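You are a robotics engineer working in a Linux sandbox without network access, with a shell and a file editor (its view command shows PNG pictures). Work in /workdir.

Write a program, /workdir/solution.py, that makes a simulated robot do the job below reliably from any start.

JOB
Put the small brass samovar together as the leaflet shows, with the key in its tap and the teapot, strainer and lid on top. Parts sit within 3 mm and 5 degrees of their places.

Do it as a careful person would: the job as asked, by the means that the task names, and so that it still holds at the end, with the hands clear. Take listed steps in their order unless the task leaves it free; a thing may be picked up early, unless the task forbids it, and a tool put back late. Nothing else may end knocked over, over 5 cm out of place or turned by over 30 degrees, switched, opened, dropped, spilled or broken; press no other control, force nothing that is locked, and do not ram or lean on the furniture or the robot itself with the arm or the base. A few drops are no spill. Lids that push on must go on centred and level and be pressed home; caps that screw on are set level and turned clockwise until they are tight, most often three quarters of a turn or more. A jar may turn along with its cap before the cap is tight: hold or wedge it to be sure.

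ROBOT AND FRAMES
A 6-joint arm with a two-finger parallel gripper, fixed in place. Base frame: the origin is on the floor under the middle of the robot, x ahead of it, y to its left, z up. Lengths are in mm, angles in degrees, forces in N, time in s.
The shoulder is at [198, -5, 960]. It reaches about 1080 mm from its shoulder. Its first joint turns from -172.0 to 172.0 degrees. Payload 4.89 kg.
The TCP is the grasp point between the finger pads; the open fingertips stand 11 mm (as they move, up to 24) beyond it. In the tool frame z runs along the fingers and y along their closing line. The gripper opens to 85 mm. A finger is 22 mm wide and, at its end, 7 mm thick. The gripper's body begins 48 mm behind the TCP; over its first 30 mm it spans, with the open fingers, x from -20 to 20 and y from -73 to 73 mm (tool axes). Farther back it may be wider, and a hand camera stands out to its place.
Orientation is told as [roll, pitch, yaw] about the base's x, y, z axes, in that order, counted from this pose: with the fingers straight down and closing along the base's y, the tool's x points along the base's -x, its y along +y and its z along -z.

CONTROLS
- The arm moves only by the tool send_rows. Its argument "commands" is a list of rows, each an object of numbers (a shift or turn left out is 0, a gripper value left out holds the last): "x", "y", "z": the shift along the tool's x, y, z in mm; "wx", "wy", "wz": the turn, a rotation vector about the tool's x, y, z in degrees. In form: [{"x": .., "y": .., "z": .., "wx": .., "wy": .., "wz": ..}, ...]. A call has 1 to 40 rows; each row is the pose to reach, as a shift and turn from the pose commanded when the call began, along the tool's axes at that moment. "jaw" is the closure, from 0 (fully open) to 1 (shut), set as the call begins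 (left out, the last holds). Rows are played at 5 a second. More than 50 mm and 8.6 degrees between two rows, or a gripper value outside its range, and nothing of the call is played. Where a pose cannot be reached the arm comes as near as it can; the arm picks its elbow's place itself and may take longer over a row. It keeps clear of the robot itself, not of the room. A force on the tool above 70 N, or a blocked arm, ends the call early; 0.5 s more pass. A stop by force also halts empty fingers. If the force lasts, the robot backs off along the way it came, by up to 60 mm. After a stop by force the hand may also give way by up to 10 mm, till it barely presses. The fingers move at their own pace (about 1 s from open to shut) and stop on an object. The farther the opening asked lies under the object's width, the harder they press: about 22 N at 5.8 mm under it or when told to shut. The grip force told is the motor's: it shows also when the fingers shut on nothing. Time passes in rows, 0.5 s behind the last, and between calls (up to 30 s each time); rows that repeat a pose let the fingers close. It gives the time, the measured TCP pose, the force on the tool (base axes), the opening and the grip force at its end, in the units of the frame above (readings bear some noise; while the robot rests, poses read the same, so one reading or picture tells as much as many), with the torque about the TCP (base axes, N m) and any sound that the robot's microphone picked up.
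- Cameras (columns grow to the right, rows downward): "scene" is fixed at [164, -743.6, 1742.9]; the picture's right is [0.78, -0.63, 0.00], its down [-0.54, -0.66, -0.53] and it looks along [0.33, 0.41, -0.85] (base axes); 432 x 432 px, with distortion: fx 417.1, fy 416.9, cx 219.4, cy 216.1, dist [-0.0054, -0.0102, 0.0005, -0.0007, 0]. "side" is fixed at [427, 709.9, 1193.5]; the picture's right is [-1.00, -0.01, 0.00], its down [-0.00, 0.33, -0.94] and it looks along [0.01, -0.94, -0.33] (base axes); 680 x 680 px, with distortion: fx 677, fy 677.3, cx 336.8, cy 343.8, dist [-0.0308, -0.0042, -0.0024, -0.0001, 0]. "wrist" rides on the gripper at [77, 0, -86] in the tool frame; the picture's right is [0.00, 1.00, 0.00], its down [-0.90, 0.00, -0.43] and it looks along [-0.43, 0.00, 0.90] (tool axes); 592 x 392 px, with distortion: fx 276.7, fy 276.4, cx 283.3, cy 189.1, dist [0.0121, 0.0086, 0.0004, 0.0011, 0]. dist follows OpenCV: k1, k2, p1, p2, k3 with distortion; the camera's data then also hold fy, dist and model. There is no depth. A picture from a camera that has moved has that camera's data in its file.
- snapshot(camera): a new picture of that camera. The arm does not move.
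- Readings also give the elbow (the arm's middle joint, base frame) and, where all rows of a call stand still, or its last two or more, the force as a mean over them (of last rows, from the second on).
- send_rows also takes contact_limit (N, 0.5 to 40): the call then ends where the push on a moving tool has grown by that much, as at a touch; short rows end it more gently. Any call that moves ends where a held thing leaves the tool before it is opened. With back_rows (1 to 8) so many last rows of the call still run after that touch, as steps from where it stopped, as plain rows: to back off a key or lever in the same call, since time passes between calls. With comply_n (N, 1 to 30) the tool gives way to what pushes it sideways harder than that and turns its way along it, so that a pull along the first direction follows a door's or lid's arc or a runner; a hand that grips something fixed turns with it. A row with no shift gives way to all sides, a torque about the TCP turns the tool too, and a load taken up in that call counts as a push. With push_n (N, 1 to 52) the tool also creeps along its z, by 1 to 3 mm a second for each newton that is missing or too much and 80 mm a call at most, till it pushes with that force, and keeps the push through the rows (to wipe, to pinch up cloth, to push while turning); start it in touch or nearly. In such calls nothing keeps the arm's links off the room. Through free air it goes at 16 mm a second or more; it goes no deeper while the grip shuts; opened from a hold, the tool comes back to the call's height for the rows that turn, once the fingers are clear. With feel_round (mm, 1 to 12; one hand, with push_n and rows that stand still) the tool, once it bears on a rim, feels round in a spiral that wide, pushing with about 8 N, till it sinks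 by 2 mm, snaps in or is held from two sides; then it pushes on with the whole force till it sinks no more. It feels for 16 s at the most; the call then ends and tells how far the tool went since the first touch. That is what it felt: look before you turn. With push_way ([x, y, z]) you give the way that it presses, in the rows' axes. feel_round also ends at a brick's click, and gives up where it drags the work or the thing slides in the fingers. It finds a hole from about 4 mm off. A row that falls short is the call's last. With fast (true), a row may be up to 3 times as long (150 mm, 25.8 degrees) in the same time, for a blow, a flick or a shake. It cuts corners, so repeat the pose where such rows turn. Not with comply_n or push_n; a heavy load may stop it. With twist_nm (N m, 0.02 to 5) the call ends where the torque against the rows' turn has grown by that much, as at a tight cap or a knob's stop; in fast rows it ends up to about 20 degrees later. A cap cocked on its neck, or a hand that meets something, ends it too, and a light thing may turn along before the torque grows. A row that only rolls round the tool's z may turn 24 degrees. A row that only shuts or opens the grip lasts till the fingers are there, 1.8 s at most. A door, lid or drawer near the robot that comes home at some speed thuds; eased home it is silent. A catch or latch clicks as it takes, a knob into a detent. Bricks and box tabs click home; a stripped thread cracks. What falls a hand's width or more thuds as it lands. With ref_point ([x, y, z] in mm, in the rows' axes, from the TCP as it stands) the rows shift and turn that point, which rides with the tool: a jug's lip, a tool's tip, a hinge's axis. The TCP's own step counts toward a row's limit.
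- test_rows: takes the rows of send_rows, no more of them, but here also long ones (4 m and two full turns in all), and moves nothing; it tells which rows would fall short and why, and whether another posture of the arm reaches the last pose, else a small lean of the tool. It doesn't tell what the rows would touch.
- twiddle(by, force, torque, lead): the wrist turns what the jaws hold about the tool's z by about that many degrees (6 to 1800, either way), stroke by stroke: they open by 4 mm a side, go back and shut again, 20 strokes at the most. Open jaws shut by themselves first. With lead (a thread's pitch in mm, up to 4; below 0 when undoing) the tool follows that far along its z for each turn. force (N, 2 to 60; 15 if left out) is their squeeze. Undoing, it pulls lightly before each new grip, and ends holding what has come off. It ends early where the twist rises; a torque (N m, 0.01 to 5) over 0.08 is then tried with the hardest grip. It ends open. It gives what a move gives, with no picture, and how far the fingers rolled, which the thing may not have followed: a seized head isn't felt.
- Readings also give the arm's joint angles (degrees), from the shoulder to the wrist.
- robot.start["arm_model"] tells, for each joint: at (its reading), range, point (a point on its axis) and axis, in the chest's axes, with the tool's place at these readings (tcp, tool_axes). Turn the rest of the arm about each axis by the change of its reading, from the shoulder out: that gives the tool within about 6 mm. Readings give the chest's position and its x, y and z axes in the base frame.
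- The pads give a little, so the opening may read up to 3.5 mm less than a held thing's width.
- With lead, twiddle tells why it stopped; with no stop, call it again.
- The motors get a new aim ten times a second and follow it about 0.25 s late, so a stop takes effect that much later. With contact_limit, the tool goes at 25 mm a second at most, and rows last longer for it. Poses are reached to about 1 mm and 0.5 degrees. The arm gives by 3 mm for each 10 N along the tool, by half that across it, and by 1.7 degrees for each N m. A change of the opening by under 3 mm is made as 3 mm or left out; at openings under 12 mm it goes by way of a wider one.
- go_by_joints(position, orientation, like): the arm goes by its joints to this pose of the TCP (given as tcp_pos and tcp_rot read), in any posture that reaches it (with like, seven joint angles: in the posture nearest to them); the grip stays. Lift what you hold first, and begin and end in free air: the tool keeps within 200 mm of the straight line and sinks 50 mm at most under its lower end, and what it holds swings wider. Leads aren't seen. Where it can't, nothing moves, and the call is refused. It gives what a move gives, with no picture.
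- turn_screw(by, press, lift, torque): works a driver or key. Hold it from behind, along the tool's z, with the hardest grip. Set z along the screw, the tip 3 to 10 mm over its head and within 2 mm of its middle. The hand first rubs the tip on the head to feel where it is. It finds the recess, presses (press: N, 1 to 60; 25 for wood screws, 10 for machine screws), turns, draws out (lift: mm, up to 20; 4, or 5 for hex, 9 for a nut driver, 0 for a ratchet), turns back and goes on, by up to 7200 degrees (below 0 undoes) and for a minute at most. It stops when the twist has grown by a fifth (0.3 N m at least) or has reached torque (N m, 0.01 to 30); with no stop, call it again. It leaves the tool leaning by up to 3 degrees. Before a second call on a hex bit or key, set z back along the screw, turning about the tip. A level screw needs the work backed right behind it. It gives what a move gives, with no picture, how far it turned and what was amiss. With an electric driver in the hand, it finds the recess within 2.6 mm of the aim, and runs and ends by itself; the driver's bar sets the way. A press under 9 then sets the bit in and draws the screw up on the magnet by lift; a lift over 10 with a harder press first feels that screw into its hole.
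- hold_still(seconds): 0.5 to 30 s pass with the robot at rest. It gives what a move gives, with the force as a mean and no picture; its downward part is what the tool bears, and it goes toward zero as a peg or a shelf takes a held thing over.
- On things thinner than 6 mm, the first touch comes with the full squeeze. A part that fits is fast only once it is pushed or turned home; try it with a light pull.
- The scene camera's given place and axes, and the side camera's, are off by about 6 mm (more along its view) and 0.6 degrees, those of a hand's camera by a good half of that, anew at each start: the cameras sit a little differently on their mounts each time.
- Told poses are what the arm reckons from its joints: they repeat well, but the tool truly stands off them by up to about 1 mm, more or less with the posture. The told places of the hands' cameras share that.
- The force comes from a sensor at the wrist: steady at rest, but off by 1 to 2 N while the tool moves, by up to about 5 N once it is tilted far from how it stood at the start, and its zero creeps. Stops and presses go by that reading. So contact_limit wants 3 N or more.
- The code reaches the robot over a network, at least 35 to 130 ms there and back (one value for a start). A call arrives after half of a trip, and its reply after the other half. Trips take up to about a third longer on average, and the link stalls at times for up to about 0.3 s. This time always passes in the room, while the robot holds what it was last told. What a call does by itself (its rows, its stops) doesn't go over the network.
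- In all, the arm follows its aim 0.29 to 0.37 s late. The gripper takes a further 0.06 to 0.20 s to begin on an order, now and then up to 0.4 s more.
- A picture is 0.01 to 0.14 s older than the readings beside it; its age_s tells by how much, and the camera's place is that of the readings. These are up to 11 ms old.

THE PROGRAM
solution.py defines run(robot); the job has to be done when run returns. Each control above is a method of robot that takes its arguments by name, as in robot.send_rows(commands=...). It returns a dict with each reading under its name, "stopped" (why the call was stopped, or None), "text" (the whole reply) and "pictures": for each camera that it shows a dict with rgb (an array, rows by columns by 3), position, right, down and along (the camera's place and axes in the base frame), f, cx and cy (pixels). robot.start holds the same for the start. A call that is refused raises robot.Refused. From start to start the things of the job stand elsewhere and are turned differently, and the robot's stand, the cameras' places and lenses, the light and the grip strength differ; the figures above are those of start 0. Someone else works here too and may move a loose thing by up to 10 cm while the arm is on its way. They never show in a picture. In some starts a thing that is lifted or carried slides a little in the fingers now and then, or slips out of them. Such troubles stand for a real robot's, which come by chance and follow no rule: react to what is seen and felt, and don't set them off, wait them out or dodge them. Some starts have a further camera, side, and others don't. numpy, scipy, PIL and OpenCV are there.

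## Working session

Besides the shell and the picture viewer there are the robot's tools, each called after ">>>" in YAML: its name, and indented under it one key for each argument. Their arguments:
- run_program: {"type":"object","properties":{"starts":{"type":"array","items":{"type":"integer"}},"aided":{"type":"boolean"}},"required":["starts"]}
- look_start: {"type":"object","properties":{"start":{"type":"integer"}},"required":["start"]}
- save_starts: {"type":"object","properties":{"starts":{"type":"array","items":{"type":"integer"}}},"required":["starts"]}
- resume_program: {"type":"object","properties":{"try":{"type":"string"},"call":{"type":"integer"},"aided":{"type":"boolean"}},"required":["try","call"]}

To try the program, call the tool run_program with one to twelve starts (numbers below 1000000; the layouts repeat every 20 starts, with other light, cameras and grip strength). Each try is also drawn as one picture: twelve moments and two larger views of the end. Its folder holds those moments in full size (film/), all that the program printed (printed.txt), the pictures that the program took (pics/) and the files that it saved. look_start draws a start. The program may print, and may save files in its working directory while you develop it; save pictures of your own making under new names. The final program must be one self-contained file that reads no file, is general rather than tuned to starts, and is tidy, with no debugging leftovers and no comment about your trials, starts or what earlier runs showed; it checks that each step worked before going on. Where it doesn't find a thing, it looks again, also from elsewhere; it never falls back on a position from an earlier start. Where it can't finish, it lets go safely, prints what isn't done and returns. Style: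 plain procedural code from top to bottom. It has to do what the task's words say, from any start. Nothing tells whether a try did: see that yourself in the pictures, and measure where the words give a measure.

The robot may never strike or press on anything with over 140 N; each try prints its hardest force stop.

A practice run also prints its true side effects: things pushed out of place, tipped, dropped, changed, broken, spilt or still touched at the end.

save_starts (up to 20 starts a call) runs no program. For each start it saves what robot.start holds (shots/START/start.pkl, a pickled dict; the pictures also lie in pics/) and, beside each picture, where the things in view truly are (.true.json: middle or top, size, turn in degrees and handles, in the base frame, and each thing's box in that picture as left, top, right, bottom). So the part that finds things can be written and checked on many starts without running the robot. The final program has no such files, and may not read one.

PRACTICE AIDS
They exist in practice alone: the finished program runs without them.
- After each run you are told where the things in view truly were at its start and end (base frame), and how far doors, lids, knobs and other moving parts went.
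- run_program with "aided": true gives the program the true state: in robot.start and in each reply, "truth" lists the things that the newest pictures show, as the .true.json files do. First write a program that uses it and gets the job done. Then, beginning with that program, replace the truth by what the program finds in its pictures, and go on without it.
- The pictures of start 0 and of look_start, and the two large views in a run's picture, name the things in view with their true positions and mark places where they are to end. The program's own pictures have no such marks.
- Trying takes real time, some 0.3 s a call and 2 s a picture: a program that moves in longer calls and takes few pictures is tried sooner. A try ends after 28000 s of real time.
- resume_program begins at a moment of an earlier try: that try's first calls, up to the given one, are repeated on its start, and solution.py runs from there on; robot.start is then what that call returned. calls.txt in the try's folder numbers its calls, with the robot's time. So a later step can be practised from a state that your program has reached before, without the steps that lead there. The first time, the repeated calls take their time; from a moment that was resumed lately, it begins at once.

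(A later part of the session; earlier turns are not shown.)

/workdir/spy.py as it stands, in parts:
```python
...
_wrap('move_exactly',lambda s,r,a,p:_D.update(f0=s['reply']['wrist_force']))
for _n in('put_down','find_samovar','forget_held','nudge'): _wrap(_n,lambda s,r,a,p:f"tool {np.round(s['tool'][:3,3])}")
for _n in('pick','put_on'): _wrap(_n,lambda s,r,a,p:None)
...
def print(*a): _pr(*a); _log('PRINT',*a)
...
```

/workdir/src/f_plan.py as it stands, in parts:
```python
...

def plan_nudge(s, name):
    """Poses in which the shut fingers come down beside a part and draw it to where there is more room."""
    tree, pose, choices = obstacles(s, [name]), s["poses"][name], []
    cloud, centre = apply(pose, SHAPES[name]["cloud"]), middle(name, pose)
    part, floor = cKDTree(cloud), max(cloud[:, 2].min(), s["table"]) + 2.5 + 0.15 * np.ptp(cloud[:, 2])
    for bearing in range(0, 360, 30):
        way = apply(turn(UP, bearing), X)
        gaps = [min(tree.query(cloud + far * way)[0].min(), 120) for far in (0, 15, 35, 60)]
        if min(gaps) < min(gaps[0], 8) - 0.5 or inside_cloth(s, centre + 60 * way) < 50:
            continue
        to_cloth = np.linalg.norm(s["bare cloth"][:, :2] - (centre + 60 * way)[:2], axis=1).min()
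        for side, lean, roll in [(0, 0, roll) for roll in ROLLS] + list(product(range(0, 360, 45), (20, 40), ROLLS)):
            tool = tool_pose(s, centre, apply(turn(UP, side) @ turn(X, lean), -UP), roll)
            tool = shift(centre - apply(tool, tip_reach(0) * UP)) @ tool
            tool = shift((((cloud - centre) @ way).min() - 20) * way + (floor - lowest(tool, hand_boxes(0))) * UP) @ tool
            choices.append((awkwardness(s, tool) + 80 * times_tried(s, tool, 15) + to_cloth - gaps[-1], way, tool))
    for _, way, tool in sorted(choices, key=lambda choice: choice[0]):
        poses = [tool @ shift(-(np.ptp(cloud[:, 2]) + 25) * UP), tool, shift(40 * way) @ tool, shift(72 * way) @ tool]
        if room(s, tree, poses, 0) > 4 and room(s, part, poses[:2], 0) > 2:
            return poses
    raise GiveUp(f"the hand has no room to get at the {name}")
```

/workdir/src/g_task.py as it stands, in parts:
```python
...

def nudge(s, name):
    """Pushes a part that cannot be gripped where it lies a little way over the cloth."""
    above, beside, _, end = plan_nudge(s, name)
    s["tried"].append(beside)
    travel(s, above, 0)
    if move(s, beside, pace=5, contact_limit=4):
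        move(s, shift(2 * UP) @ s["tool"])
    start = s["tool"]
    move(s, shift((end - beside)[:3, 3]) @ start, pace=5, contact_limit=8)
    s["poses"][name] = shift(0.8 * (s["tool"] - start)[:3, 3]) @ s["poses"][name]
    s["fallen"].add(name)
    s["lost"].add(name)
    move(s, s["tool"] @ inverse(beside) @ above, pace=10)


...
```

>>> run_program:
  starts: [160,161,162,163,164,165,166,167,168,169]
  aided: true

```text
start 160: the program crashed; ended at 19 s after 17 calls; force stops 0; side effects: none; picture: runs/024_start160/film.png
truly, at the start (base frame, mm): samovar foot middle [617.0, -257.0, 763.0], turned 7.0 degrees; fire grate middle [409.0, -433.0, 763.0], turned 145.0 degrees; samovar boiler middle [444.0, 132.0, 819.0], turned -72.0 degrees; tap key middle [444.0, -68.0, 774.0], turned 157.0 degrees; boiler lid middle [550.0, -427.0, 768.0], turned -80.0 degrees; teapot crown middle [572.0, -100.0, 767.0], turned 168.0 degrees; small rose teapot middle [468.0, -654.0, 781.0], turned 97.0 degrees; tea strainer middle [556.0, -640.0, 767.0], turned -91.0 degrees; small rose teapot lid middle [646.0, -700.0, 761.0], turned -42.0 degrees; grey felt board middle [543.0, -555.0, 744.0], turned -91.0 degrees; samovar leaflet middle [841.0, -263.0, 873.0], turned -98.0 degrees
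truly, at the end (base frame, mm): samovar foot middle [617.0, -257.0, 763.0], turned 7.0 degrees; fire grate middle [409.0, -433.0, 763.0], turned 145.0 degrees; samovar boiler middle [444.0, 132.0, 819.0], turned -72.0 degrees; tap key middle [444.0, -68.0, 774.0], turned 157.0 degrees; boiler lid middle [550.0, -427.0, 768.0], turned -80.0 degrees; teapot crown middle [572.0, -100.0, 767.0], turned 168.0 degrees; small rose teapot middle [468.0, -654.0, 781.0], turned 97.0 degrees; tea strainer middle [556.0, -640.0, 767.0], turned -91.0 degrees; small rose teapot lid middle [646.0, -700.0, 761.0], turned -42.0 degrees; grey felt board middle [543.0, -555.0, 744.0], turned -91.0 degrees; samovar leaflet middle [841.0, -263.0, 873.0], turned -98.0 degrees
^^^^^^^^^
  File "solution.py", line 680, in detect_leaflet
    pose = fit_pose(views, s["mount"], "leaflet", pose, (20, 20, 3, 1, 1, 10), reaches=(10, 6, 6, 4, 3, 3))[0]
           ~~~~~~~~^^^^^^^^^^^^^^^^^^^^^^^^^^^^^^^^^^^^^^^^^^^^^^^^^^^^^^^^^^^^^^^^^^^^^^^^^^^^^^^^^^^^^^^^
  File "solution.py", line 1695, in fit_pose
    r=_fp(views,mount,name,*a,**k); _D['fp']=np.round(r[1],2); return r
  File "solution.py", line 416, in fit_pose
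    pose = pose @ nudge(step[:6])
                  ~~~~~^^^^^^^^^^
  File "solution.py", line 1672, in g
    _D['S']=s; old=_D['tag']; _D['tag']=name+' '+str(a[0] if a and isinstance(a[0],str) else ''); pre=s['held']
                                                                                                      ~^^^^^^^^
IndexError: only integers, slices (`:`), ellipsis (`...`), numpy.newaxis (`None`) and integer or boolean arrays are valid indices

Traceback (most recent call last):
  File "solution.py", line 1742, in run
    S={k:v for k,v in _D['S'].items() if k not in('robot','view','reply')}
                      ^^^^^^^^^^^^^
AttributeError: 'numpy.ndarray' object has no attribute 'items'. Did you mean: 'item'?

start 161: the program crashed; ended at 20 s after 17 calls; force stops 0; side effects: none; picture: runs/024_start161/film.png
truly, at the start (base frame, mm): samovar foot middle [644.0, -334.0, 763.0], turned -11.0 degrees; fire grate middle [395.0, -456.0, 763.0], turned 111.0 degrees; samovar boiler middle [633.0, 90.0, 819.0], turned 49.0 degrees; tap key middle [447.0, 148.0, 765.0], turned -14.0 degrees; boiler lid middle [610.0, -490.0, 768.0], turned -90.0 degrees; teapot crown middle [560.0, -134.0, 763.0], turned 22.0 degrees; small rose teapot middle [446.0, -658.0, 781.0], turned 16.0 degrees; tea strainer middle [565.0, -635.0, 767.0], turned -90.0 degrees; small rose teapot lid middle [643.0, -588.0, 765.0], turned 88.0 degrees
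truly, at the end (base frame, mm): samovar foot middle [644.0, -334.0, 763.0], turned -11.0 degrees; fire grate middle [395.0, -456.0, 763.0], turned 111.0 degrees; samovar boiler middle [633.0, 90.0, 819.0], turned 49.0 degrees; tap key middle [447.0, 148.0, 765.0], turned -14.0 degrees; boiler lid middle [610.0, -490.0, 768.0], turned -90.0 degrees; teapot crown middle [560.0, -134.0, 763.0], turned 22.0 degrees; small rose teapot middle [446.0, -658.0, 781.0], turned 16.0 degrees; tea strainer middle [565.0, -635.0, 767.0], turned -90.0 degrees; small rose teapot lid middle [643.0, -588.0, 765.0], turned 88.0 degrees; grey felt board middle [550.0, -550.0, 744.0], turned -90.0 degrees
^^^^^^^^^
  File "solution.py", line 680, in detect_leaflet
    pose = fit_pose(views, s["mount"], "leaflet", pose, (20, 20, 3, 1, 1, 10), reaches=(10, 6, 6, 4, 3, 3))[0]
           ~~~~~~~~^^^^^^^^^^^^^^^^^^^^^^^^^^^^^^^^^^^^^^^^^^^^^^^^^^^^^^^^^^^^^^^^^^^^^^^^^^^^^^^^^^^^^^^^
  File "solution.py", line 1695, in fit_pose
    r=_fp(views,mount,name,*a,**k); _D['fp']=np.round(r[1],2); return r
  File "solution.py", line 416, in fit_pose
    pose = pose @ nudge(step[:6])
                  ~~~~~^^^^^^^^^^
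  File "solution.py", line 1672, in g
    _D['S']=s; old=_D['tag']; _D['tag']=name+' '+str(a[0] if a and isinstance(a[0],str) else ''); pre=s['held']
                                                                                                      ~^^^^^^^^
IndexError: only integers, slices (`:`), ellipsis (`...`), numpy.newaxis (`None`) and integer or boolean arrays are valid indices

Traceback (most recent call last):
  File "solution.py", line 1742, in run
    S={k:v for k,v in _D['S'].items() if k not in('robot','view','reply')}
                      ^^^^^^^^^^^^^
AttributeError: 'numpy.ndarray' object has no attribute 'items'. Did you mean: 'item'?

start 162: the program crashed; ended at 21 s after 17 calls; force stops 0; side effects: none; picture: runs/024_start162/film.png
truly, at the start (base frame, mm): samovar foot middle [651.0, -240.0, 763.0], turned -168.0 degrees; fire grate middle [508.0, -458.0, 766.0], turned 175.0 degrees; samovar boiler middle [627.0, -9.0, 819.0], turned 142.0 degrees; tap key middle [463.0, 56.0, 774.0], turned -107.0 degrees; boiler lid middle [610.0, -440.0, 768.0], turned -90.0 degrees; teapot crown middle [451.0, 167.0, 767.0], turned 42.0 degrees; small rose teapot middle [440.0, -604.0, 781.0], turned 169.0 degrees; tea strainer middle [561.0, -652.0, 758.0], turned -126.0 degrees; small rose teapot lid middle [650.0, -618.0, 765.0], turned 105.0 degrees
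truly, at the end (base frame, mm): samovar foot middle [651.0, -240.0, 763.0], turned -168.0 degrees; fire grate middle [508.0, -458.0, 766.0], turned 175.0 degrees; samovar boiler middle [627.0, -9.0, 819.0], turned 142.0 degrees; tap key middle [463.0, 56.0, 774.0], turned -107.0 degrees; boiler lid middle [610.0, -440.0, 768.0], turned -90.0 degrees; teapot crown middle [451.0, 167.0, 767.0], turned 42.0 degrees; small rose teapot middle [440.0, -604.0, 781.0], turned 169.0 degrees; tea strainer middle [561.0, -652.0, 758.0], turned -126.0 degrees; small rose teapot lid middle [650.0, -618.0, 765.0], turned 105.0 degrees; grey felt board middle [550.0, -500.0, 744.0], turned -90.0 degrees
^^^^^^^^^
  File "solution.py", line 680, in detect_leaflet
    pose = fit_pose(views, s["mount"], "leaflet", pose, (20, 20, 3, 1, 1, 10), reaches=(10, 6, 6, 4, 3, 3))[0]
           ~~~~~~~~^^^^^^^^^^^^^^^^^^^^^^^^^^^^^^^^^^^^^^^^^^^^^^^^^^^^^^^^^^^^^^^^^^^^^^^^^^^^^^^^^^^^^^^^
  File "solution.py", line 1695, in fit_pose
    r=_fp(views,mount,name,*a,**k); _D['fp']=np.round(r[1],2); return r
  File "solution.py", line 416, in fit_pose
    pose = pose @ nudge(step[:6])
                  ~~~~~^^^^^^^^^^
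  File "solution.py", line 1672, in g
    _D['S']=s; old=_D['tag']; _D['tag']=name+' '+str(a[0] if a and isinstance(a[0],str) else ''); pre=s['held']
                                                                                                      ~^^^^^^^^
IndexError: only integers, slices (`:`), ellipsis (`...`), numpy.newaxis (`None`) and integer or boolean arrays are valid indices

Traceback (most recent call last):
  File "solution.py", line 1742, in run
    S={k:v for k,v in _D['S'].items() if k not in('robot','view','reply')}
                      ^^^^^^^^^^^^^
AttributeError: 'numpy.ndarray' object has no attribute 'items'. Did you mean: 'item'?

start 163: the program crashed; ended at 20 s after 17 calls; force stops 0; side effects: none; picture: runs/024_start163/film.png
truly, at the start (base frame, mm): samovar foot middle [576.0, -309.0, 763.0], turned -21.0 degrees; fire grate middle [407.0, -489.0, 764.0], turned 125.0 degrees; samovar boiler middle [580.0, 72.0, 819.0], turned -174.0 degrees; tap key middle [440.0, -3.0, 774.0], turned 108.0 degrees; boiler lid middle [564.0, -457.0, 766.0], turned -92.0 degrees; teapot crown middle [405.0, 100.0, 765.0], turned -130.0 degrees; small rose teapot middle [440.0, -695.0, 781.0], turned 139.0 degrees; tea strainer middle [565.0, -685.0, 767.0], turned -90.0 degrees; small rose teapot lid middle [617.0, -596.0, 765.0], turned -106.0 degrees
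truly, at the end (base frame, mm): samovar foot middle [576.0, -309.0, 763.0], turned -21.0 degrees; fire grate middle [407.0, -489.0, 764.0], turned 125.0 degrees; samovar boiler middle [580.0, 72.0, 819.0], turned -174.0 degrees; tap key middle [440.0, -3.0, 774.0], turned 108.0 degrees; boiler lid middle [564.0, -457.0, 766.0], turned -92.0 degrees; teapot crown middle [405.0, 100.0, 765.0], turned -130.0 degrees; small rose teapot middle [440.0, -695.0, 781.0], turned 139.0 degrees; tea strainer middle [565.0, -685.0, 767.0], turned -90.0 degrees; small rose teapot lid middle [617.0, -596.0, 765.0], turned -106.0 degrees; grey felt board middle [550.0, -600.0, 744.0], turned -90.0 degrees; samovar leaflet middle [844.0, -233.0, 873.0], turned -96.0 degrees
^^^^^^^^^
  File "solution.py", line 680, in detect_leaflet
    pose = fit_pose(views, s["mount"], "leaflet", pose, (20, 20, 3, 1, 1, 10), reaches=(10, 6, 6, 4, 3, 3))[0]
           ~~~~~~~~^^^^^^^^^^^^^^^^^^^^^^^^^^^^^^^^^^^^^^^^^^^^^^^^^^^^^^^^^^^^^^^^^^^^^^^^^^^^^^^^^^^^^^^^
  File "solution.py", line 1695, in fit_pose
    r=_fp(views,mount,name,*a,**k); _D['fp']=np.round(r[1],2); return r
  File "solution.py", line 416, in fit_pose
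    pose = pose @ nudge(step[:6])
                  ~~~~~^^^^^^^^^^
  File "solution.py", line 1672, in g
    _D['S']=s; old=_D['tag']; _D['tag']=name+' '+str(a[0] if a and isinstance(a[0],str) else ''); pre=s['held']
                                                                                                      ~^^^^^^^^
IndexError: only integers, slices (`:`), ellipsis (`...`), numpy.newaxis (`None`) and integer or boolean arrays are valid indices

Traceback (most recent call last):
  File "solution.py", line 1742, in run
    S={k:v for k,v in _D['S'].items() if k not in('robot','view','reply')}
                      ^^^^^^^^^^^^^
AttributeError: 'numpy.ndarray' object has no attribute 'items'. Did you mean: 'item'?

start 164: the program crashed; ended at 20 s after 17 calls; force stops 0; side effects: none; picture: runs/024_start164/film.png
truly, at the start (base frame, mm): samovar foot middle [566.0, -251.0, 763.0], turned 22.0 degrees; fire grate middle [470.0, -478.0, 766.0], turned -98.0 degrees; samovar boiler middle [631.0, 49.0, 819.0], turned -78.0 degrees; tap key middle [573.0, -133.0, 765.0], turned 78.0 degrees; boiler lid middle [628.0, -462.0, 768.0], turned 117.0 degrees; teapot crown middle [485.0, 34.0, 767.0], turned 18.0 degrees; small rose teapot middle [524.0, -617.0, 781.0], turned -90.0 degrees; tea strainer middle [611.0, -691.0, 767.0], turned -132.0 degrees; small rose teapot lid middle [704.0, -678.0, 765.0], turned -147.0 degrees; grey felt board middle [595.0, -574.0, 744.0], turned -90.0 degrees
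truly, at the end (base frame, mm): samovar foot middle [566.0, -251.0, 763.0], turned 22.0 degrees; fire grate middle [470.0, -478.0, 766.0], turned -98.0 degrees; samovar boiler middle [631.0, 49.0, 819.0], turned -78.0 degrees; tap key middle [573.0, -133.0, 765.0], turned 78.0 degrees; boiler lid middle [628.0, -462.0, 768.0], turned 117.0 degrees; teapot crown middle [485.0, 34.0, 767.0], turned 18.0 degrees; small rose teapot middle [524.0, -617.0, 781.0], turned -90.0 degrees; tea strainer middle [611.0, -691.0, 767.0], turned -132.0 degrees; small rose teapot lid middle [704.0, -678.0, 765.0], turned -147.0 degrees; grey felt board middle [595.0, -574.0, 744.0], turned -90.0 degrees; samovar leaflet middle [918.0, -358.0, 873.0], turned -91.0 degrees
^^^^^^^^^
  File "solution.py", line 680, in detect_leaflet
    pose = fit_pose(views, s["mount"], "leaflet", pose, (20, 20, 3, 1, 1, 10), reaches=(10, 6, 6, 4, 3, 3))[0]
           ~~~~~~~~^^^^^^^^^^^^^^^^^^^^^^^^^^^^^^^^^^^^^^^^^^^^^^^^^^^^^^^^^^^^^^^^^^^^^^^^^^^^^^^^^^^^^^^^
  File "solution.py", line 1695, in fit_pose
    r=_fp(views,mount,name,*a,**k); _D['fp']=np.round(r[1],2); return r
  File "solution.py", line 416, in fit_pose
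    pose = pose @ nudge(step[:6])
                  ~~~~~^^^^^^^^^^
  File "solution.py", line 1672, in g
    _D['S']=s; old=_D['tag']; _D['tag']=name+' '+str(a[0] if a and isinstance(a[0],str) else ''); pre=s['held']
                                                                                                      ~^^^^^^^^
IndexError: only integers, slices (`:`), ellipsis (`...`), numpy.newaxis (`None`) and integer or boolean arrays are valid indices

Traceback (most recent call last):
  File "solution.py", line 1742, in run
    S={k:v for k,v in _D['S'].items() if k not in('robot','view','reply')}
                      ^^^^^^^^^^^^^
AttributeError: 'numpy.ndarray' object has no attribute 'items'. Did you mean: 'item'?

start 165: the program crashed; ended at 20 s after 17 calls; force stops 0; side effects: none; picture: runs/024_start165/film.png
truly, at the start (base frame, mm): samovar foot middle [688.0, -191.0, 763.0], turned -13.0 degrees; fire grate middle [542.0, -385.0, 766.0], turned -46.0 degrees; samovar boiler middle [731.0, 214.0, 819.0], turned 127.0 degrees; tap key middle [531.0, 24.0, 774.0], turned 114.0 degrees; boiler lid middle [710.0, -440.0, 768.0], turned -90.0 degrees; teapot crown middle [514.0, 208.0, 763.0], turned -55.0 degrees; small rose teapot middle [577.0, -609.0, 781.0], turned -102.0 degrees; tea strainer middle [678.0, -622.0, 767.0], turned 76.0 degrees; small rose teapot lid middle [761.0, -645.0, 760.0], turned 94.0 degrees; blue felt board middle [661.0, 86.0, 755.0], turned -81.0 degrees
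truly, at the end (base frame, mm): samovar foot middle [688.0, -191.0, 763.0], turned -13.0 degrees; fire grate middle [542.0, -385.0, 766.0], turned -46.0 degrees; samovar boiler middle [731.0, 214.0, 819.0], turned 127.0 degrees; tap key middle [531.0, 24.0, 774.0], turned 114.0 degrees; boiler lid middle [710.0, -440.0, 768.0], turned -90.0 degrees; teapot crown middle [514.0, 208.0, 763.0], turned -55.0 degrees; small rose teapot middle [577.0, -609.0, 781.0], turned -102.0 degrees; tea strainer middle [678.0, -622.0, 767.0], turned 76.0 degrees; small rose teapot lid middle [761.0, -645.0, 760.0], turned 94.0 degrees; blue felt board middle [661.0, 86.0, 755.0], turned -81.0 degrees; brass weight of 500 g middle [750.0, 550.0, 779.0], turned 90.0 degrees
^^^^^^^^^
  File "solution.py", line 680, in detect_leaflet
    pose = fit_pose(views, s["mount"], "leaflet", pose, (20, 20, 3, 1, 1, 10), reaches=(10, 6, 6, 4, 3, 3))[0]
           ~~~~~~~~^^^^^^^^^^^^^^^^^^^^^^^^^^^^^^^^^^^^^^^^^^^^^^^^^^^^^^^^^^^^^^^^^^^^^^^^^^^^^^^^^^^^^^^^
  File "solution.py", line 1695, in fit_pose
    r=_fp(views,mount,name,*a,**k); _D['fp']=np.round(r[1],2); return r
  File "solution.py", line 416, in fit_pose
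    pose = pose @ nudge(step[:6])
                  ~~~~~^^^^^^^^^^
  File "solution.py", line 1672, in g
    _D['S']=s; old=_D['tag']; _D['tag']=name+' '+str(a[0] if a and isinstance(a[0],str) else ''); pre=s['held']
                                                                                                      ~^^^^^^^^
IndexError: only integers, slices (`:`), ellipsis (`...`), numpy.newaxis (`None`) and integer or boolean arrays are valid indices

Traceback (most recent call last):
  File "solution.py", line 1742, in run
    S={k:v for k,v in _D['S'].items() if k not in('robot','view','reply')}
                      ^^^^^^^^^^^^^
AttributeError: 'numpy.ndarray' object has no attribute 'items'. Did you mean: 'item'?

start 166: the program crashed; ended at 19 s after 17 calls; force stops 0; side effects: none; picture: runs/024_start166/film.png
truly, at the start (base frame, mm): samovar foot middle [464.0, -190.0, 763.0], turned -162.0 degrees; fire grate middle [350.0, -380.0, 764.0], turned 53.0 degrees; samovar boiler middle [588.0, 25.0, 819.0], turned 106.0 degrees; tap key middle [435.0, 125.0, 774.0], turned 15.0 degrees; boiler lid middle [497.0, -368.0, 768.0], turned -140.0 degrees; teapot crown middle [373.0, 208.0, 764.0], turned -11.0 degrees; small rose teapot middle [405.0, -634.0, 777.0], turned 75.0 degrees; tea strainer middle [508.0, -578.0, 767.0], turned -92.0 degrees; small rose teapot lid middle [579.0, -624.0, 765.0], turned -109.0 degrees; grey felt board middle [496.0, -492.0, 744.0], turned -92.0 degrees
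truly, at the end (base frame, mm): samovar foot middle [464.0, -190.0, 763.0], turned -162.0 degrees; fire grate middle [350.0, -380.0, 764.0], turned 53.0 degrees; samovar boiler middle [588.0, 25.0, 819.0], turned 106.0 degrees; tap key middle [435.0, 125.0, 774.0], turned 15.0 degrees; boiler lid middle [497.0, -368.0, 768.0], turned -140.0 degrees; teapot crown middle [373.0, 208.0, 764.0], turned -11.0 degrees; small rose teapot middle [405.0, -634.0, 777.0], turned 75.0 degrees; tea strainer middle [508.0, -578.0, 767.0], turned -92.0 degrees; small rose teapot lid middle [579.0, -624.0, 765.0], turned -109.0 degrees; grey felt board middle [496.0, -492.0, 744.0], turned -92.0 degrees; samovar leaflet middle [842.0, -221.0, 873.0], turned -100.0 degrees
^^^^^^^^^
  File "solution.py", line 680, in detect_leaflet
    pose = fit_pose(views, s["mount"], "leaflet", pose, (20, 20, 3, 1, 1, 10), reaches=(10, 6, 6, 4, 3, 3))[0]
           ~~~~~~~~^^^^^^^^^^^^^^^^^^^^^^^^^^^^^^^^^^^^^^^^^^^^^^^^^^^^^^^^^^^^^^^^^^^^^^^^^^^^^^^^^^^^^^^^
  File "solution.py", line 1695, in fit_pose
    r=_fp(views,mount,name,*a,**k); _D['fp']=np.round(r[1],2); return r
  File "solution.py", line 416, in fit_pose
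    pose = pose @ nudge(step[:6])
                  ~~~~~^^^^^^^^^^
  File "solution.py", line 1672, in g
    _D['S']=s; old=_D['tag']; _D['tag']=name+' '+str(a[0] if a and isinstance(a[0],str) else ''); pre=s['held']
                                                                                                      ~^^^^^^^^
IndexError: only integers, slices (`:`), ellipsis (`...`), numpy.newaxis (`None`) and integer or boolean arrays are valid indices

Traceback (most recent call last):
  File "solution.py", line 1742, in run
    S={k:v for k,v in _D['S'].items() if k not in('robot','view','reply')}
                      ^^^^^^^^^^^^^
AttributeError: 'numpy.ndarray' object has no attribute 'items'. Did you mean: 'item'?

start 167: the program crashed; ended at 20 s after 17 calls; force stops 0; side effects: none; picture: runs/024_start167/film.png
truly, at the start (base frame, mm): samovar foot middle [622.0, -228.0, 763.0], turned -59.0 degrees; fire grate middle [433.0, -406.0, 763.0], turned 165.0 degrees; samovar boiler middle [595.0, 54.0, 819.0], turned -79.0 degrees; tap key middle [457.0, -38.0, 774.0], turned -168.0 degrees; boiler lid middle [616.0, -412.0, 767.0], turned 126.0 degrees; teapot crown middle [416.0, 34.0, 764.0], turned -152.0 degrees; small rose teapot middle [434.0, -664.0, 781.0], turned -92.0 degrees; tea strainer middle [533.0, -599.0, 767.0], turned 34.0 degrees; small rose teapot lid middle [633.0, -669.0, 765.0], turned 88.0 degrees
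truly, at the end (base frame, mm): samovar foot middle [622.0, -228.0, 763.0], turned -59.0 degrees; fire grate middle [433.0, -406.0, 763.0], turned 165.0 degrees; samovar boiler middle [595.0, 54.0, 819.0], turned -79.0 degrees; tap key middle [457.0, -38.0, 774.0], turned -168.0 degrees; boiler lid middle [616.0, -412.0, 767.0], turned 126.0 degrees; teapot crown middle [416.0, 34.0, 764.0], turned -152.0 degrees; small rose teapot middle [434.0, -664.0, 781.0], turned -92.0 degrees; tea strainer middle [533.0, -599.0, 767.0], turned 34.0 degrees; small rose teapot lid middle [633.0, -669.0, 765.0], turned 88.0 degrees; grey felt board middle [550.0, -550.0, 744.0], turned -90.0 degrees; samovar leaflet middle [878.0, -206.0, 873.0], turned -82.0 degrees
^^^^^^^^^
  File "solution.py", line 680, in detect_leaflet
    pose = fit_pose(views, s["mount"], "leaflet", pose, (20, 20, 3, 1, 1, 10), reaches=(10, 6, 6, 4, 3, 3))[0]
           ~~~~~~~~^^^^^^^^^^^^^^^^^^^^^^^^^^^^^^^^^^^^^^^^^^^^^^^^^^^^^^^^^^^^^^^^^^^^^^^^^^^^^^^^^^^^^^^^
  File "solution.py", line 1695, in fit_pose
    r=_fp(views,mount,name,*a,**k); _D['fp']=np.round(r[1],2); return r
  File "solution.py", line 416, in fit_pose
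    pose = pose @ nudge(step[:6])
                  ~~~~~^^^^^^^^^^
  File "solution.py", line 1672, in g
    _D['S']=s; old=_D['tag']; _D['tag']=name+' '+str(a[0] if a and isinstance(a[0],str) else ''); pre=s['held']
                                                                                                      ~^^^^^^^^
IndexError: only integers, slices (`:`), ellipsis (`...`), numpy.newaxis (`None`) and integer or boolean arrays are valid indices

Traceback (most recent call last):
  File "solution.py", line 1742, in run
    S={k:v for k,v in _D['S'].items() if k not in('robot','view','reply')}
                      ^^^^^^^^^^^^^
AttributeError: 'numpy.ndarray' object has no attribute 'items'. Did you mean: 'item'?

start 168: the program crashed; ended at 19 s after 17 calls; force stops 0; side effects: none; picture: runs/024_start168/film.png
truly, at the start (base frame, mm): samovar foot middle [603.0, -150.0, 763.0], turned 159.0 degrees; fire grate middle [478.0, -398.0, 766.0], turned 171.0 degrees; samovar boiler middle [597.0, 255.0, 819.0], turned 106.0 degrees; tap key middle [512.0, 92.0, 774.0], turned -88.0 degrees; boiler lid middle [649.0, -380.0, 768.0], turned -89.0 degrees; teapot crown middle [540.0, 4.0, 767.0], turned -43.0 degrees; small rose teapot middle [490.0, -572.0, 781.0], turned 172.0 degrees; tea strainer middle [608.0, -588.0, 762.0], turned -71.0 degrees; small rose teapot lid middle [690.0, -519.0, 765.0], turned -89.0 degrees; blue felt board middle [605.0, 115.0, 755.0], turned -104.0 degrees
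truly, at the end (base frame, mm): samovar foot middle [603.0, -150.0, 763.0], turned 159.0 degrees; fire grate middle [478.0, -398.0, 766.0], turned 171.0 degrees; samovar boiler middle [597.0, 255.0, 819.0], turned 106.0 degrees; tap key middle [512.0, 92.0, 774.0], turned -88.0 degrees; boiler lid middle [649.0, -380.0, 768.0], turned -89.0 degrees; teapot crown middle [540.0, 4.0, 767.0], turned -43.0 degrees; small rose teapot middle [490.0, -572.0, 781.0], turned 172.0 degrees; tea strainer middle [608.0, -588.0, 762.0], turned -71.0 degrees; small rose teapot lid middle [690.0, -519.0, 765.0], turned -89.0 degrees; blue felt board middle [605.0, 115.0, 755.0], turned -104.0 degrees
^^^^^^^^^
  File "solution.py", line 680, in detect_leaflet
    pose = fit_pose(views, s["mount"], "leaflet", pose, (20, 20, 3, 1, 1, 10), reaches=(10, 6, 6, 4, 3, 3))[0]
           ~~~~~~~~^^^^^^^^^^^^^^^^^^^^^^^^^^^^^^^^^^^^^^^^^^^^^^^^^^^^^^^^^^^^^^^^^^^^^^^^^^^^^^^^^^^^^^^^
  File "solution.py", line 1695, in fit_pose
    r=_fp(views,mount,name,*a,**k); _D['fp']=np.round(r[1],2); return r
  File "solution.py", line 416, in fit_pose
    pose = pose @ nudge(step[:6])
                  ~~~~~^^^^^^^^^^
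  File "solution.py", line 1672, in g
    _D['S']=s; old=_D['tag']; _D['tag']=name+' '+str(a[0] if a and isinstance(a[0],str) else ''); pre=s['held']
                                                                                                      ~^^^^^^^^
IndexError: only integers, slices (`:`), ellipsis (`...`), numpy.newaxis (`None`) and integer or boolean arrays are valid indices

Traceback (most recent call last):
  File "solution.py", line 1742, in run
    S={k:v for k,v in _D['S'].items() if k not in('robot','view','reply')}
                      ^^^^^^^^^^^^^
AttributeError: 'numpy.ndarray' object has no attribute 'items'. Did you mean: 'item'?

start 169: the program crashed; ended at 21 s after 17 calls; force stops 0; side effects: none; picture: runs/024_start169/film.png
truly, at the start (base frame, mm): samovar foot middle [740.0, -196.0, 763.0], turned 20.0 degrees; fire grate middle [605.0, -317.0, 763.0], turned 103.0 degrees; samovar boiler middle [743.0, 176.0, 819.0], turned -114.0 degrees; tap key middle [641.0, 246.0, 774.0], turned 130.0 degrees; boiler lid middle [747.0, -357.0, 768.0], turned 19.0 degrees; teapot crown middle [647.0, 40.0, 765.0], turned -78.0 degrees; small rose teapot middle [634.0, -588.0, 781.0], turned 18.0 degrees; tea strainer middle [751.0, -593.0, 763.0], turned -172.0 degrees; small rose teapot lid middle [802.0, -495.0, 765.0], turned 23.0 degrees
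truly, at the end (base frame, mm): samovar foot middle [740.0, -196.0, 763.0], turned 20.0 degrees; fire grate middle [605.0, -317.0, 763.0], turned 103.0 degrees; samovar boiler middle [743.0, 176.0, 819.0], turned -114.0 degrees; tap key middle [641.0, 246.0, 774.0], turned 130.0 degrees; boiler lid middle [747.0, -357.0, 768.0], turned 19.0 degrees; teapot crown middle [647.0, 40.0, 765.0], turned -78.0 degrees; small rose teapot middle [634.0, -588.0, 781.0], turned 18.0 degrees; tea strainer middle [751.0, -593.0, 763.0], turned -172.0 degrees; small rose teapot lid middle [802.0, -495.0, 765.0], turned 23.0 degrees; blue felt board middle [706.0, 165.0, 755.0], turned -114.0 degrees
^^^^^^^^^
  File "solution.py", line 680, in detect_leaflet
    pose = fit_pose(views, s["mount"], "leaflet", pose, (20, 20, 3, 1, 1, 10), reaches=(10, 6, 6, 4, 3, 3))[0]
           ~~~~~~~~^^^^^^^^^^^^^^^^^^^^^^^^^^^^^^^^^^^^^^^^^^^^^^^^^^^^^^^^^^^^^^^^^^^^^^^^^^^^^^^^^^^^^^^^
  File "solution.py", line 1695, in fit_pose
    r=_fp(views,mount,name,*a,**k); _D['fp']=np.round(r[1],2); return r
  File "solution.py", line 416, in fit_pose
    pose = pose @ nudge(step[:6])
                  ~~~~~^^^^^^^^^^
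  File "solution.py", line 1672, in g
    _D['S']=s; old=_D['tag']; _D['tag']=name+' '+str(a[0] if a and isinstance(a[0],str) else ''); pre=s['held']
                                                                                                      ~^^^^^^^^
IndexError: only integers, slices (`:`), ellipsis (`...`), numpy.newaxis (`None`) and integer or boolean arrays are valid indices

Traceback (most recent call last):
  File "solution.py", line 1742, in run
    S={k:v for k,v in _D['S'].items() if k not in('robot','view','reply')}
                      ^^^^^^^^^^^^^
AttributeError: 'numpy.ndarray' object has no attribute 'items'. Did you mean: 'item'?
```

```bash
cd /workdir && sed -i 's/plan_nudge/plan_push/g' src/f_plan.py src/g_task.py t21.py && sed -i 's/def nudge(s, name)/def push_aside(s, name)/; s/        nudge(s, name)/        push_aside(s, name)/' src/g_task.py && sed -i "s/'forget_held','nudge'/'forget_held','push_aside'/" spy.py && cat > lint.py <<'E'
import ast,glob,collections,builtins,re
t=''.join(open(f).read() for f in sorted(glob.glob('src/[a-y]_*.py'))); m=ast.parse(t)
top=[n.name for n in m.body if isinstance(n,(ast.FunctionDef,ast.ClassDef))]+[x.id for n in m.body if isinstance(n,ast.Assign) for y in n.targets for x in ast.walk(y) if isinstance(x,ast.Name)]
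imp=[(a.asname or a.name) for n in m.body if isinstance(n,(ast.Import,ast.ImportFrom)) for a in n.names]
print('dups',[k for k,v in collections.Counter(top).items() if v>1],'unused',[k for k in top+imp if len(re.findall(r'\b'+k+r'\b',t))<2 and k!='run'])
for f in m.body:
    if isinstance(f,ast.FunctionDef):
        st={x.id for x in ast.walk(f) if isinstance(x,ast.Name) and isinstance(x.ctx,ast.Store)}|{x.arg for x in ast.walk(f) if isinstance(x,ast.arg)}|{x.name for x in ast.walk(f) if isinstance(x,(ast.FunctionDef,ast.ExceptHandler)) and x is not f}
        ld={x.id for x in ast.walk(f) if isinstance(x,ast.Name) and isinstance(x.ctx,ast.Load)}
        if st&set(top): print('shadow',f.name,st&set(top))
        if ld-st-set(top+imp)-set(dir(builtins)): print('undefined',f.name,ld-st-set(top+imp)-set(dir(builtins)))
        if st-ld-{'_'}: print('unused local',f.name,st-ld-{'_'})
print('long',[i+1 for i,l in enumerate(t.split('\n')) if len(l)>120])
E
echo 'python3 lint.py' >> build.sh; ./build.sh dev
```

```text
1744 solution.py
dups [] unused []
shadow visible_edges {'others'}
shadow fit_pose {'others'}
unused local let_go {None}
long [510, 955, 1376]
```

>>> run_program:
  starts: [160,161,162,163,164,165,166,167,168,169]
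  aided: true

```text
start 160: the program ran to its end; ended at 592 s after 301 calls; force stops 0; side effects: none; picture: runs/025_start160/film.png
truly, at the start (base frame, mm): samovar foot middle [617.0, -257.0, 763.0], turned 7.0 degrees; fire grate middle [409.0, -433.0, 763.0], turned 145.0 degrees; samovar boiler middle [444.0, 132.0, 819.0], turned -72.0 degrees; tap key middle [444.0, -68.0, 774.0], turned 157.0 degrees; boiler lid middle [550.0, -427.0, 768.0], turned -80.0 degrees; teapot crown middle [572.0, -100.0, 767.0], turned 168.0 degrees; small rose teapot middle [468.0, -654.0, 781.0], turned 97.0 degrees; tea strainer middle [556.0, -640.0, 767.0], turned -91.0 degrees; small rose teapot lid middle [646.0, -700.0, 761.0], turned -42.0 degrees; grey felt board middle [543.0, -555.0, 744.0], turned -91.0 degrees; samovar leaflet middle [841.0, -263.0, 873.0], turned -98.0 degrees
truly, at the end (base frame, mm): samovar foot middle [617.0, -257.0, 763.0], turned 7.0 degrees; fire grate middle [617.0, -256.0, 793.0], turned 149.0 degrees; samovar boiler middle [593.0, -247.0, 872.0], turned -110.0 degrees; tap key middle [542.0, -229.0, 852.0], turned 70.0 degrees; boiler lid middle [616.0, -256.0, 919.0], turned -110.0 degrees; teapot crown middle [617.0, -257.0, 945.0], turned 128.0 degrees; small rose teapot middle [617.0, -254.0, 986.0], turned -109.0 degrees; tea strainer middle [617.0, -257.0, 1002.0], turned -61.0 degrees; small rose teapot lid middle [616.0, -257.0, 1029.0], turned 1.0 degrees; samovar leaflet middle [841.0, -263.0, 873.0], turned -98.0 degrees
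The samovar is put together.

start 161: the program ran to its end; ended at 556 s after 275 calls; force stops 0; side effects: none; picture: runs/025_start161/film.png
truly, at the start (base frame, mm): samovar foot middle [644.0, -334.0, 763.0], turned -11.0 degrees; fire grate middle [395.0, -456.0, 763.0], turned 111.0 degrees; samovar boiler middle [633.0, 90.0, 819.0], turned 49.0 degrees; tap key middle [447.0, 148.0, 765.0], turned -14.0 degrees; boiler lid middle [610.0, -490.0, 768.0], turned -90.0 degrees; teapot crown middle [560.0, -134.0, 763.0], turned 22.0 degrees; small rose teapot middle [446.0, -658.0, 781.0], turned 16.0 degrees; tea strainer middle [565.0, -635.0, 767.0], turned -90.0 degrees; small rose teapot lid middle [643.0, -588.0, 765.0], turned 88.0 degrees
truly, at the end (base frame, mm): samovar foot middle [644.0, -334.0, 763.0], turned -11.0 degrees; fire grate middle [645.0, -334.0, 793.0], turned 71.0 degrees; samovar boiler middle [629.0, -314.0, 872.0], turned -140.0 degrees; tap key middle [595.0, -273.0, 852.0], turned -140.0 degrees; boiler lid middle [646.0, -334.0, 919.0], turned 40.0 degrees; teapot crown middle [645.0, -334.0, 945.0], turned 129.0 degrees; small rose teapot middle [646.0, -332.0, 986.0], turned -140.0 degrees; tea strainer middle [644.0, -333.0, 1002.0], turned -70.0 degrees; small rose teapot lid middle [644.0, -333.0, 1029.0], turned 108.0 degrees; samovar leaflet middle [867.0, -175.0, 873.0], turned -90.0 degrees
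The samovar is put together.

start 162: the program ran to its end; ended at 557 s after 284 calls; force stops 0; side effects: none; picture: runs/025_start162/film.png
truly, at the start (base frame, mm): samovar foot middle [651.0, -240.0, 763.0], turned -168.0 degrees; fire grate middle [508.0, -458.0, 766.0], turned 175.0 degrees; samovar boiler middle [627.0, -9.0, 819.0], turned 142.0 degrees; tap key middle [463.0, 56.0, 774.0], turned -107.0 degrees; boiler lid middle [610.0, -440.0, 768.0], turned -90.0 degrees; teapot crown middle [451.0, 167.0, 767.0], turned 42.0 degrees; small rose teapot middle [440.0, -604.0, 781.0], turned 169.0 degrees; tea strainer middle [561.0, -652.0, 758.0], turned -126.0 degrees; small rose teapot lid middle [650.0, -618.0, 765.0], turned 105.0 degrees
truly, at the end (base frame, mm): samovar foot middle [651.0, -240.0, 763.0], turned -168.0 degrees; fire grate middle [652.0, -240.0, 793.0], turned 150.0 degrees; samovar boiler middle [628.0, -231.0, 872.0], turned -111.0 degrees; tap key middle [579.0, -213.0, 852.0], turned -110.0 degrees; boiler lid middle [653.0, -240.0, 919.0], turned -111.0 degrees; teapot crown middle [652.0, -240.0, 945.0], turned -28.0 degrees; small rose teapot middle [653.0, -237.0, 986.0], turned -111.0 degrees; tea strainer middle [651.0, -240.0, 1002.0], turned -98.0 degrees; small rose teapot lid middle [652.0, -240.0, 1029.0], turned 135.0 degrees; samovar leaflet middle [873.0, -154.0, 873.0], turned -86.0 degrees
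The samovar is put together.

start 163: the program ran to its end; ended at 524 s after 267 calls; force stops 0; side effects: none; picture: runs/025_start163/film.png
truly, at the start (base frame, mm): samovar foot middle [576.0, -309.0, 763.0], turned -21.0 degrees; fire grate middle [407.0, -489.0, 764.0], turned 125.0 degrees; samovar boiler middle [580.0, 72.0, 819.0], turned -174.0 degrees; tap key middle [440.0, -3.0, 774.0], turned 108.0 degrees; boiler lid middle [564.0, -457.0, 766.0], turned -92.0 degrees; teapot crown middle [405.0, 100.0, 765.0], turned -130.0 degrees; small rose teapot middle [440.0, -695.0, 781.0], turned 139.0 degrees; tea strainer middle [565.0, -685.0, 767.0], turned -90.0 degrees; small rose teapot lid middle [617.0, -596.0, 765.0], turned -106.0 degrees
truly, at the end (base frame, mm): samovar foot middle [576.0, -309.0, 763.0], turned -21.0 degrees; fire grate middle [577.0, -309.0, 793.0], turned 101.0 degrees; samovar boiler middle [560.0, -289.0, 872.0], turned -139.0 degrees; tap key middle [525.0, -249.0, 852.0], turned 40.0 degrees; boiler lid middle [576.0, -309.0, 919.0], turned 41.0 degrees; teapot crown middle [576.0, -309.0, 945.0], turned -131.0 degrees; small rose teapot middle [577.0, -308.0, 986.0], turned -139.0 degrees; tea strainer middle [576.0, -310.0, 1002.0], turned -70.0 degrees; small rose teapot lid middle [576.0, -310.0, 1029.0], turned -85.0 degrees; samovar leaflet middle [844.0, -233.0, 873.0], turned -96.0 degrees
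The samovar is put together.

start 164: the program ran to its end; ended at 791 s after 382 calls; force stops 0; side effects: none; picture: runs/025_start164/film.png
truly, at the start (base frame, mm): samovar foot middle [566.0, -251.0, 763.0], turned 22.0 degrees; fire grate middle [470.0, -478.0, 766.0], turned -98.0 degrees; samovar boiler middle [631.0, 49.0, 819.0], turned -78.0 degrees; tap key middle [573.0, -133.0, 765.0], turned 78.0 degrees; boiler lid middle [628.0, -462.0, 768.0], turned 117.0 degrees; teapot crown middle [485.0, 34.0, 767.0], turned 18.0 degrees; small rose teapot middle [524.0, -617.0, 781.0], turned -90.0 degrees; tea strainer middle [611.0, -691.0, 767.0], turned -132.0 degrees; small rose teapot lid middle [704.0, -678.0, 765.0], turned -147.0 degrees; grey felt board middle [595.0, -574.0, 744.0], turned -90.0 degrees
truly, at the end (base frame, mm): samovar foot middle [566.0, -251.0, 763.0], turned 22.0 degrees; fire grate middle [566.0, -252.0, 793.0], turned -83.0 degrees; samovar boiler middle [550.0, -232.0, 872.0], turned -140.0 degrees; tap key middle [515.0, -191.0, 852.0], turned 40.0 degrees; boiler lid middle [567.0, -252.0, 919.0], turned -139.0 degrees; teapot crown middle [566.0, -252.0, 945.0], turned 37.0 degrees; small rose teapot middle [568.0, -250.0, 986.0], turned -140.0 degrees; tea strainer middle [566.0, -252.0, 1002.0], turned -166.0 degrees; small rose teapot lid middle [566.0, -251.0, 1029.0], turned -120.0 degrees
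Trying again: the crown slipped from its hold.
Trying again: the fingers did not get hold of the teapot.
Trying again: the strainer slipped from its hold.
The samovar is put together.

start 165: the program ran to its end; ended at 804 s after 409 calls; force stops 0; side effects: none; picture: runs/025_start165/film.png
truly, at the start (base frame, mm): samovar foot middle [688.0, -191.0, 763.0], turned -13.0 degrees; fire grate middle [542.0, -385.0, 766.0], turned -46.0 degrees; samovar boiler middle [731.0, 214.0, 819.0], turned 127.0 degrees; tap key middle [531.0, 24.0, 774.0], turned 114.0 degrees; boiler lid middle [710.0, -440.0, 768.0], turned -90.0 degrees; teapot crown middle [514.0, 208.0, 763.0], turned -55.0 degrees; small rose teapot middle [577.0, -609.0, 781.0], turned -102.0 degrees; tea strainer middle [678.0, -622.0, 767.0], turned 76.0 degrees; small rose teapot lid middle [761.0, -645.0, 760.0], turned 94.0 degrees; blue felt board middle [661.0, 86.0, 755.0], turned -81.0 degrees
truly, at the end (base frame, mm): samovar foot middle [688.0, -191.0, 763.0], turned -13.0 degrees; fire grate middle [688.0, -191.0, 793.0], turned 18.0 degrees; samovar boiler middle [663.0, -182.0, 872.0], turned -110.0 degrees; tap key middle [613.0, -164.0, 852.0], turned 71.0 degrees; boiler lid middle [688.0, -191.0, 919.0], turned -110.0 degrees; teapot crown middle [688.0, -191.0, 945.0], turned 127.0 degrees; small rose teapot middle [689.0, -188.0, 986.0], turned -110.0 degrees; tea strainer middle [688.0, -190.0, 1002.0], turned 105.0 degrees; small rose teapot lid middle [688.0, -190.0, 1029.0], turned 144.0 degrees; samovar leaflet middle [949.0, -250.0, 873.0], turned -89.0 degrees
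Trying again: the grate slipped from its hold.
Trying again: the boiler lid slipped from its hold.
Trying again: the teapot does not go into its seat.
The samovar is put together.

start 166: the program ran to its end; ended at 538 s after 280 calls; force stops 0; side effects: none; picture: runs/025_start166/film.png
truly, at the start (base frame, mm): samovar foot middle [464.0, -190.0, 763.0], turned -162.0 degrees; fire grate middle [350.0, -380.0, 764.0], turned 53.0 degrees; samovar boiler middle [588.0, 25.0, 819.0], turned 106.0 degrees; tap key middle [435.0, 125.0, 774.0], turned 15.0 degrees; boiler lid middle [497.0, -368.0, 768.0], turned -140.0 degrees; teapot crown middle [373.0, 208.0, 764.0], turned -11.0 degrees; small rose teapot middle [405.0, -634.0, 777.0], turned 75.0 degrees; tea strainer middle [508.0, -578.0, 767.0], turned -92.0 degrees; small rose teapot lid middle [579.0, -624.0, 765.0], turned -109.0 degrees; grey felt board middle [496.0, -492.0, 744.0], turned -92.0 degrees
truly, at the end (base frame, mm): samovar foot middle [464.0, -190.0, 763.0], turned -162.0 degrees; fire grate middle [464.0, -191.0, 793.0], turned 13.0 degrees; samovar boiler middle [441.0, -178.0, 872.0], turned -120.0 degrees; tap key middle [395.0, -151.0, 852.0], turned 60.0 degrees; boiler lid middle [464.0, -191.0, 919.0], turned -120.0 degrees; teapot crown middle [464.0, -190.0, 945.0], turned -136.0 degrees; small rose teapot middle [465.0, -189.0, 986.0], turned -120.0 degrees; tea strainer middle [465.0, -191.0, 1002.0], turned -73.0 degrees; small rose teapot lid middle [465.0, -190.0, 1029.0], turned -88.0 degrees
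The samovar is put together.

start 167: the program ran to its end; ended at 525 s after 268 calls; force stops 0; side effects: none; picture: runs/025_start167/film.png
truly, at the start (base frame, mm): samovar foot middle [622.0, -228.0, 763.0], turned -59.0 degrees; fire grate middle [433.0, -406.0, 763.0], turned 165.0 degrees; samovar boiler middle [595.0, 54.0, 819.0], turned -79.0 degrees; tap key middle [457.0, -38.0, 774.0], turned -168.0 degrees; boiler lid middle [616.0, -412.0, 767.0], turned 126.0 degrees; teapot crown middle [416.0, 34.0, 764.0], turned -152.0 degrees; small rose teapot middle [434.0, -664.0, 781.0], turned -92.0 degrees; tea strainer middle [533.0, -599.0, 767.0], turned 34.0 degrees; small rose teapot lid middle [633.0, -669.0, 765.0], turned 88.0 degrees
truly, at the end (base frame, mm): samovar foot middle [622.0, -228.0, 763.0], turned -59.0 degrees; fire grate middle [622.0, -228.0, 793.0], turned -145.0 degrees; samovar boiler middle [597.0, -219.0, 872.0], turned -111.0 degrees; tap key middle [548.0, -199.0, 852.0], turned -110.0 degrees; boiler lid middle [622.0, -228.0, 919.0], turned 70.0 degrees; teapot crown middle [622.0, -228.0, 945.0], turned 122.0 degrees; small rose teapot middle [623.0, -226.0, 986.0], turned -110.0 degrees; tea strainer middle [623.0, -228.0, 1002.0], turned 66.0 degrees; small rose teapot lid middle [622.0, -228.0, 1029.0], turned 113.0 degrees; samovar leaflet middle [878.0, -206.0, 873.0], turned -82.0 degrees
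The samovar is put together.

start 168: the program ran to its end; ended at 561 s after 281 calls; force stops 0; side effects: none; picture: runs/025_start168/film.png
truly, at the start (base frame, mm): samovar foot middle [603.0, -150.0, 763.0], turned 159.0 degrees; fire grate middle [478.0, -398.0, 766.0], turned 171.0 degrees; samovar boiler middle [597.0, 255.0, 819.0], turned 106.0 degrees; tap key middle [512.0, 92.0, 774.0], turned -88.0 degrees; boiler lid middle [649.0, -380.0, 768.0], turned -89.0 degrees; teapot crown middle [540.0, 4.0, 767.0], turned -43.0 degrees; small rose teapot middle [490.0, -572.0, 781.0], turned 172.0 degrees; tea strainer middle [608.0, -588.0, 762.0], turned -71.0 degrees; small rose teapot lid middle [690.0, -519.0, 765.0], turned -89.0 degrees; blue felt board middle [605.0, 115.0, 755.0], turned -104.0 degrees
truly, at the end (base frame, mm): samovar foot middle [603.0, -150.0, 763.0], turned 159.0 degrees; fire grate middle [602.0, -150.0, 793.0], turned -149.0 degrees; samovar boiler middle [577.0, -141.0, 872.0], turned -111.0 degrees; tap key middle [528.0, -122.0, 852.0], turned -110.0 degrees; boiler lid middle [602.0, -150.0, 919.0], turned -110.0 degrees; teapot crown middle [602.0, -150.0, 945.0], turned -99.0 degrees; small rose teapot middle [604.0, -148.0, 986.0], turned -111.0 degrees; tea strainer middle [603.0, -150.0, 1002.0], turned -17.0 degrees; small rose teapot lid middle [602.0, -150.0, 1029.0], turned -76.0 degrees
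Trying again: the teapot lid is no longer where it was.
The samovar is put together.

start 169: the program ran to its end; ended at 538 s after 269 calls; force stops 0; side effects: none; picture: runs/025_start169/film.png
truly, at the start (base frame, mm): samovar foot middle [740.0, -196.0, 763.0], turned 20.0 degrees; fire grate middle [605.0, -317.0, 763.0], turned 103.0 degrees; samovar boiler middle [743.0, 176.0, 819.0], turned -114.0 degrees; tap key middle [641.0, 246.0, 774.0], turned 130.0 degrees; boiler lid middle [747.0, -357.0, 768.0], turned 19.0 degrees; teapot crown middle [647.0, 40.0, 765.0], turned -78.0 degrees; small rose teapot middle [634.0, -588.0, 781.0], turned 18.0 degrees; tea strainer middle [751.0, -593.0, 763.0], turned -172.0 degrees; small rose teapot lid middle [802.0, -495.0, 765.0], turned 23.0 degrees
truly, at the end (base frame, mm): samovar foot middle [740.0, -196.0, 763.0], turned 20.0 degrees; fire grate middle [740.0, -196.0, 793.0], turned 171.0 degrees; samovar boiler middle [721.0, -179.0, 872.0], turned -130.0 degrees; tap key middle [680.0, -145.0, 852.0], turned 50.0 degrees; boiler lid middle [740.0, -196.0, 919.0], turned 50.0 degrees; teapot crown middle [741.0, -196.0, 945.0], turned -130.0 degrees; small rose teapot middle [743.0, -195.0, 986.0], turned -130.0 degrees; tea strainer middle [741.0, -196.0, 1002.0], turned -140.0 degrees; small rose teapot lid middle [741.0, -197.0, 1029.0], turned 38.0 degrees
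The samovar is put together.
```

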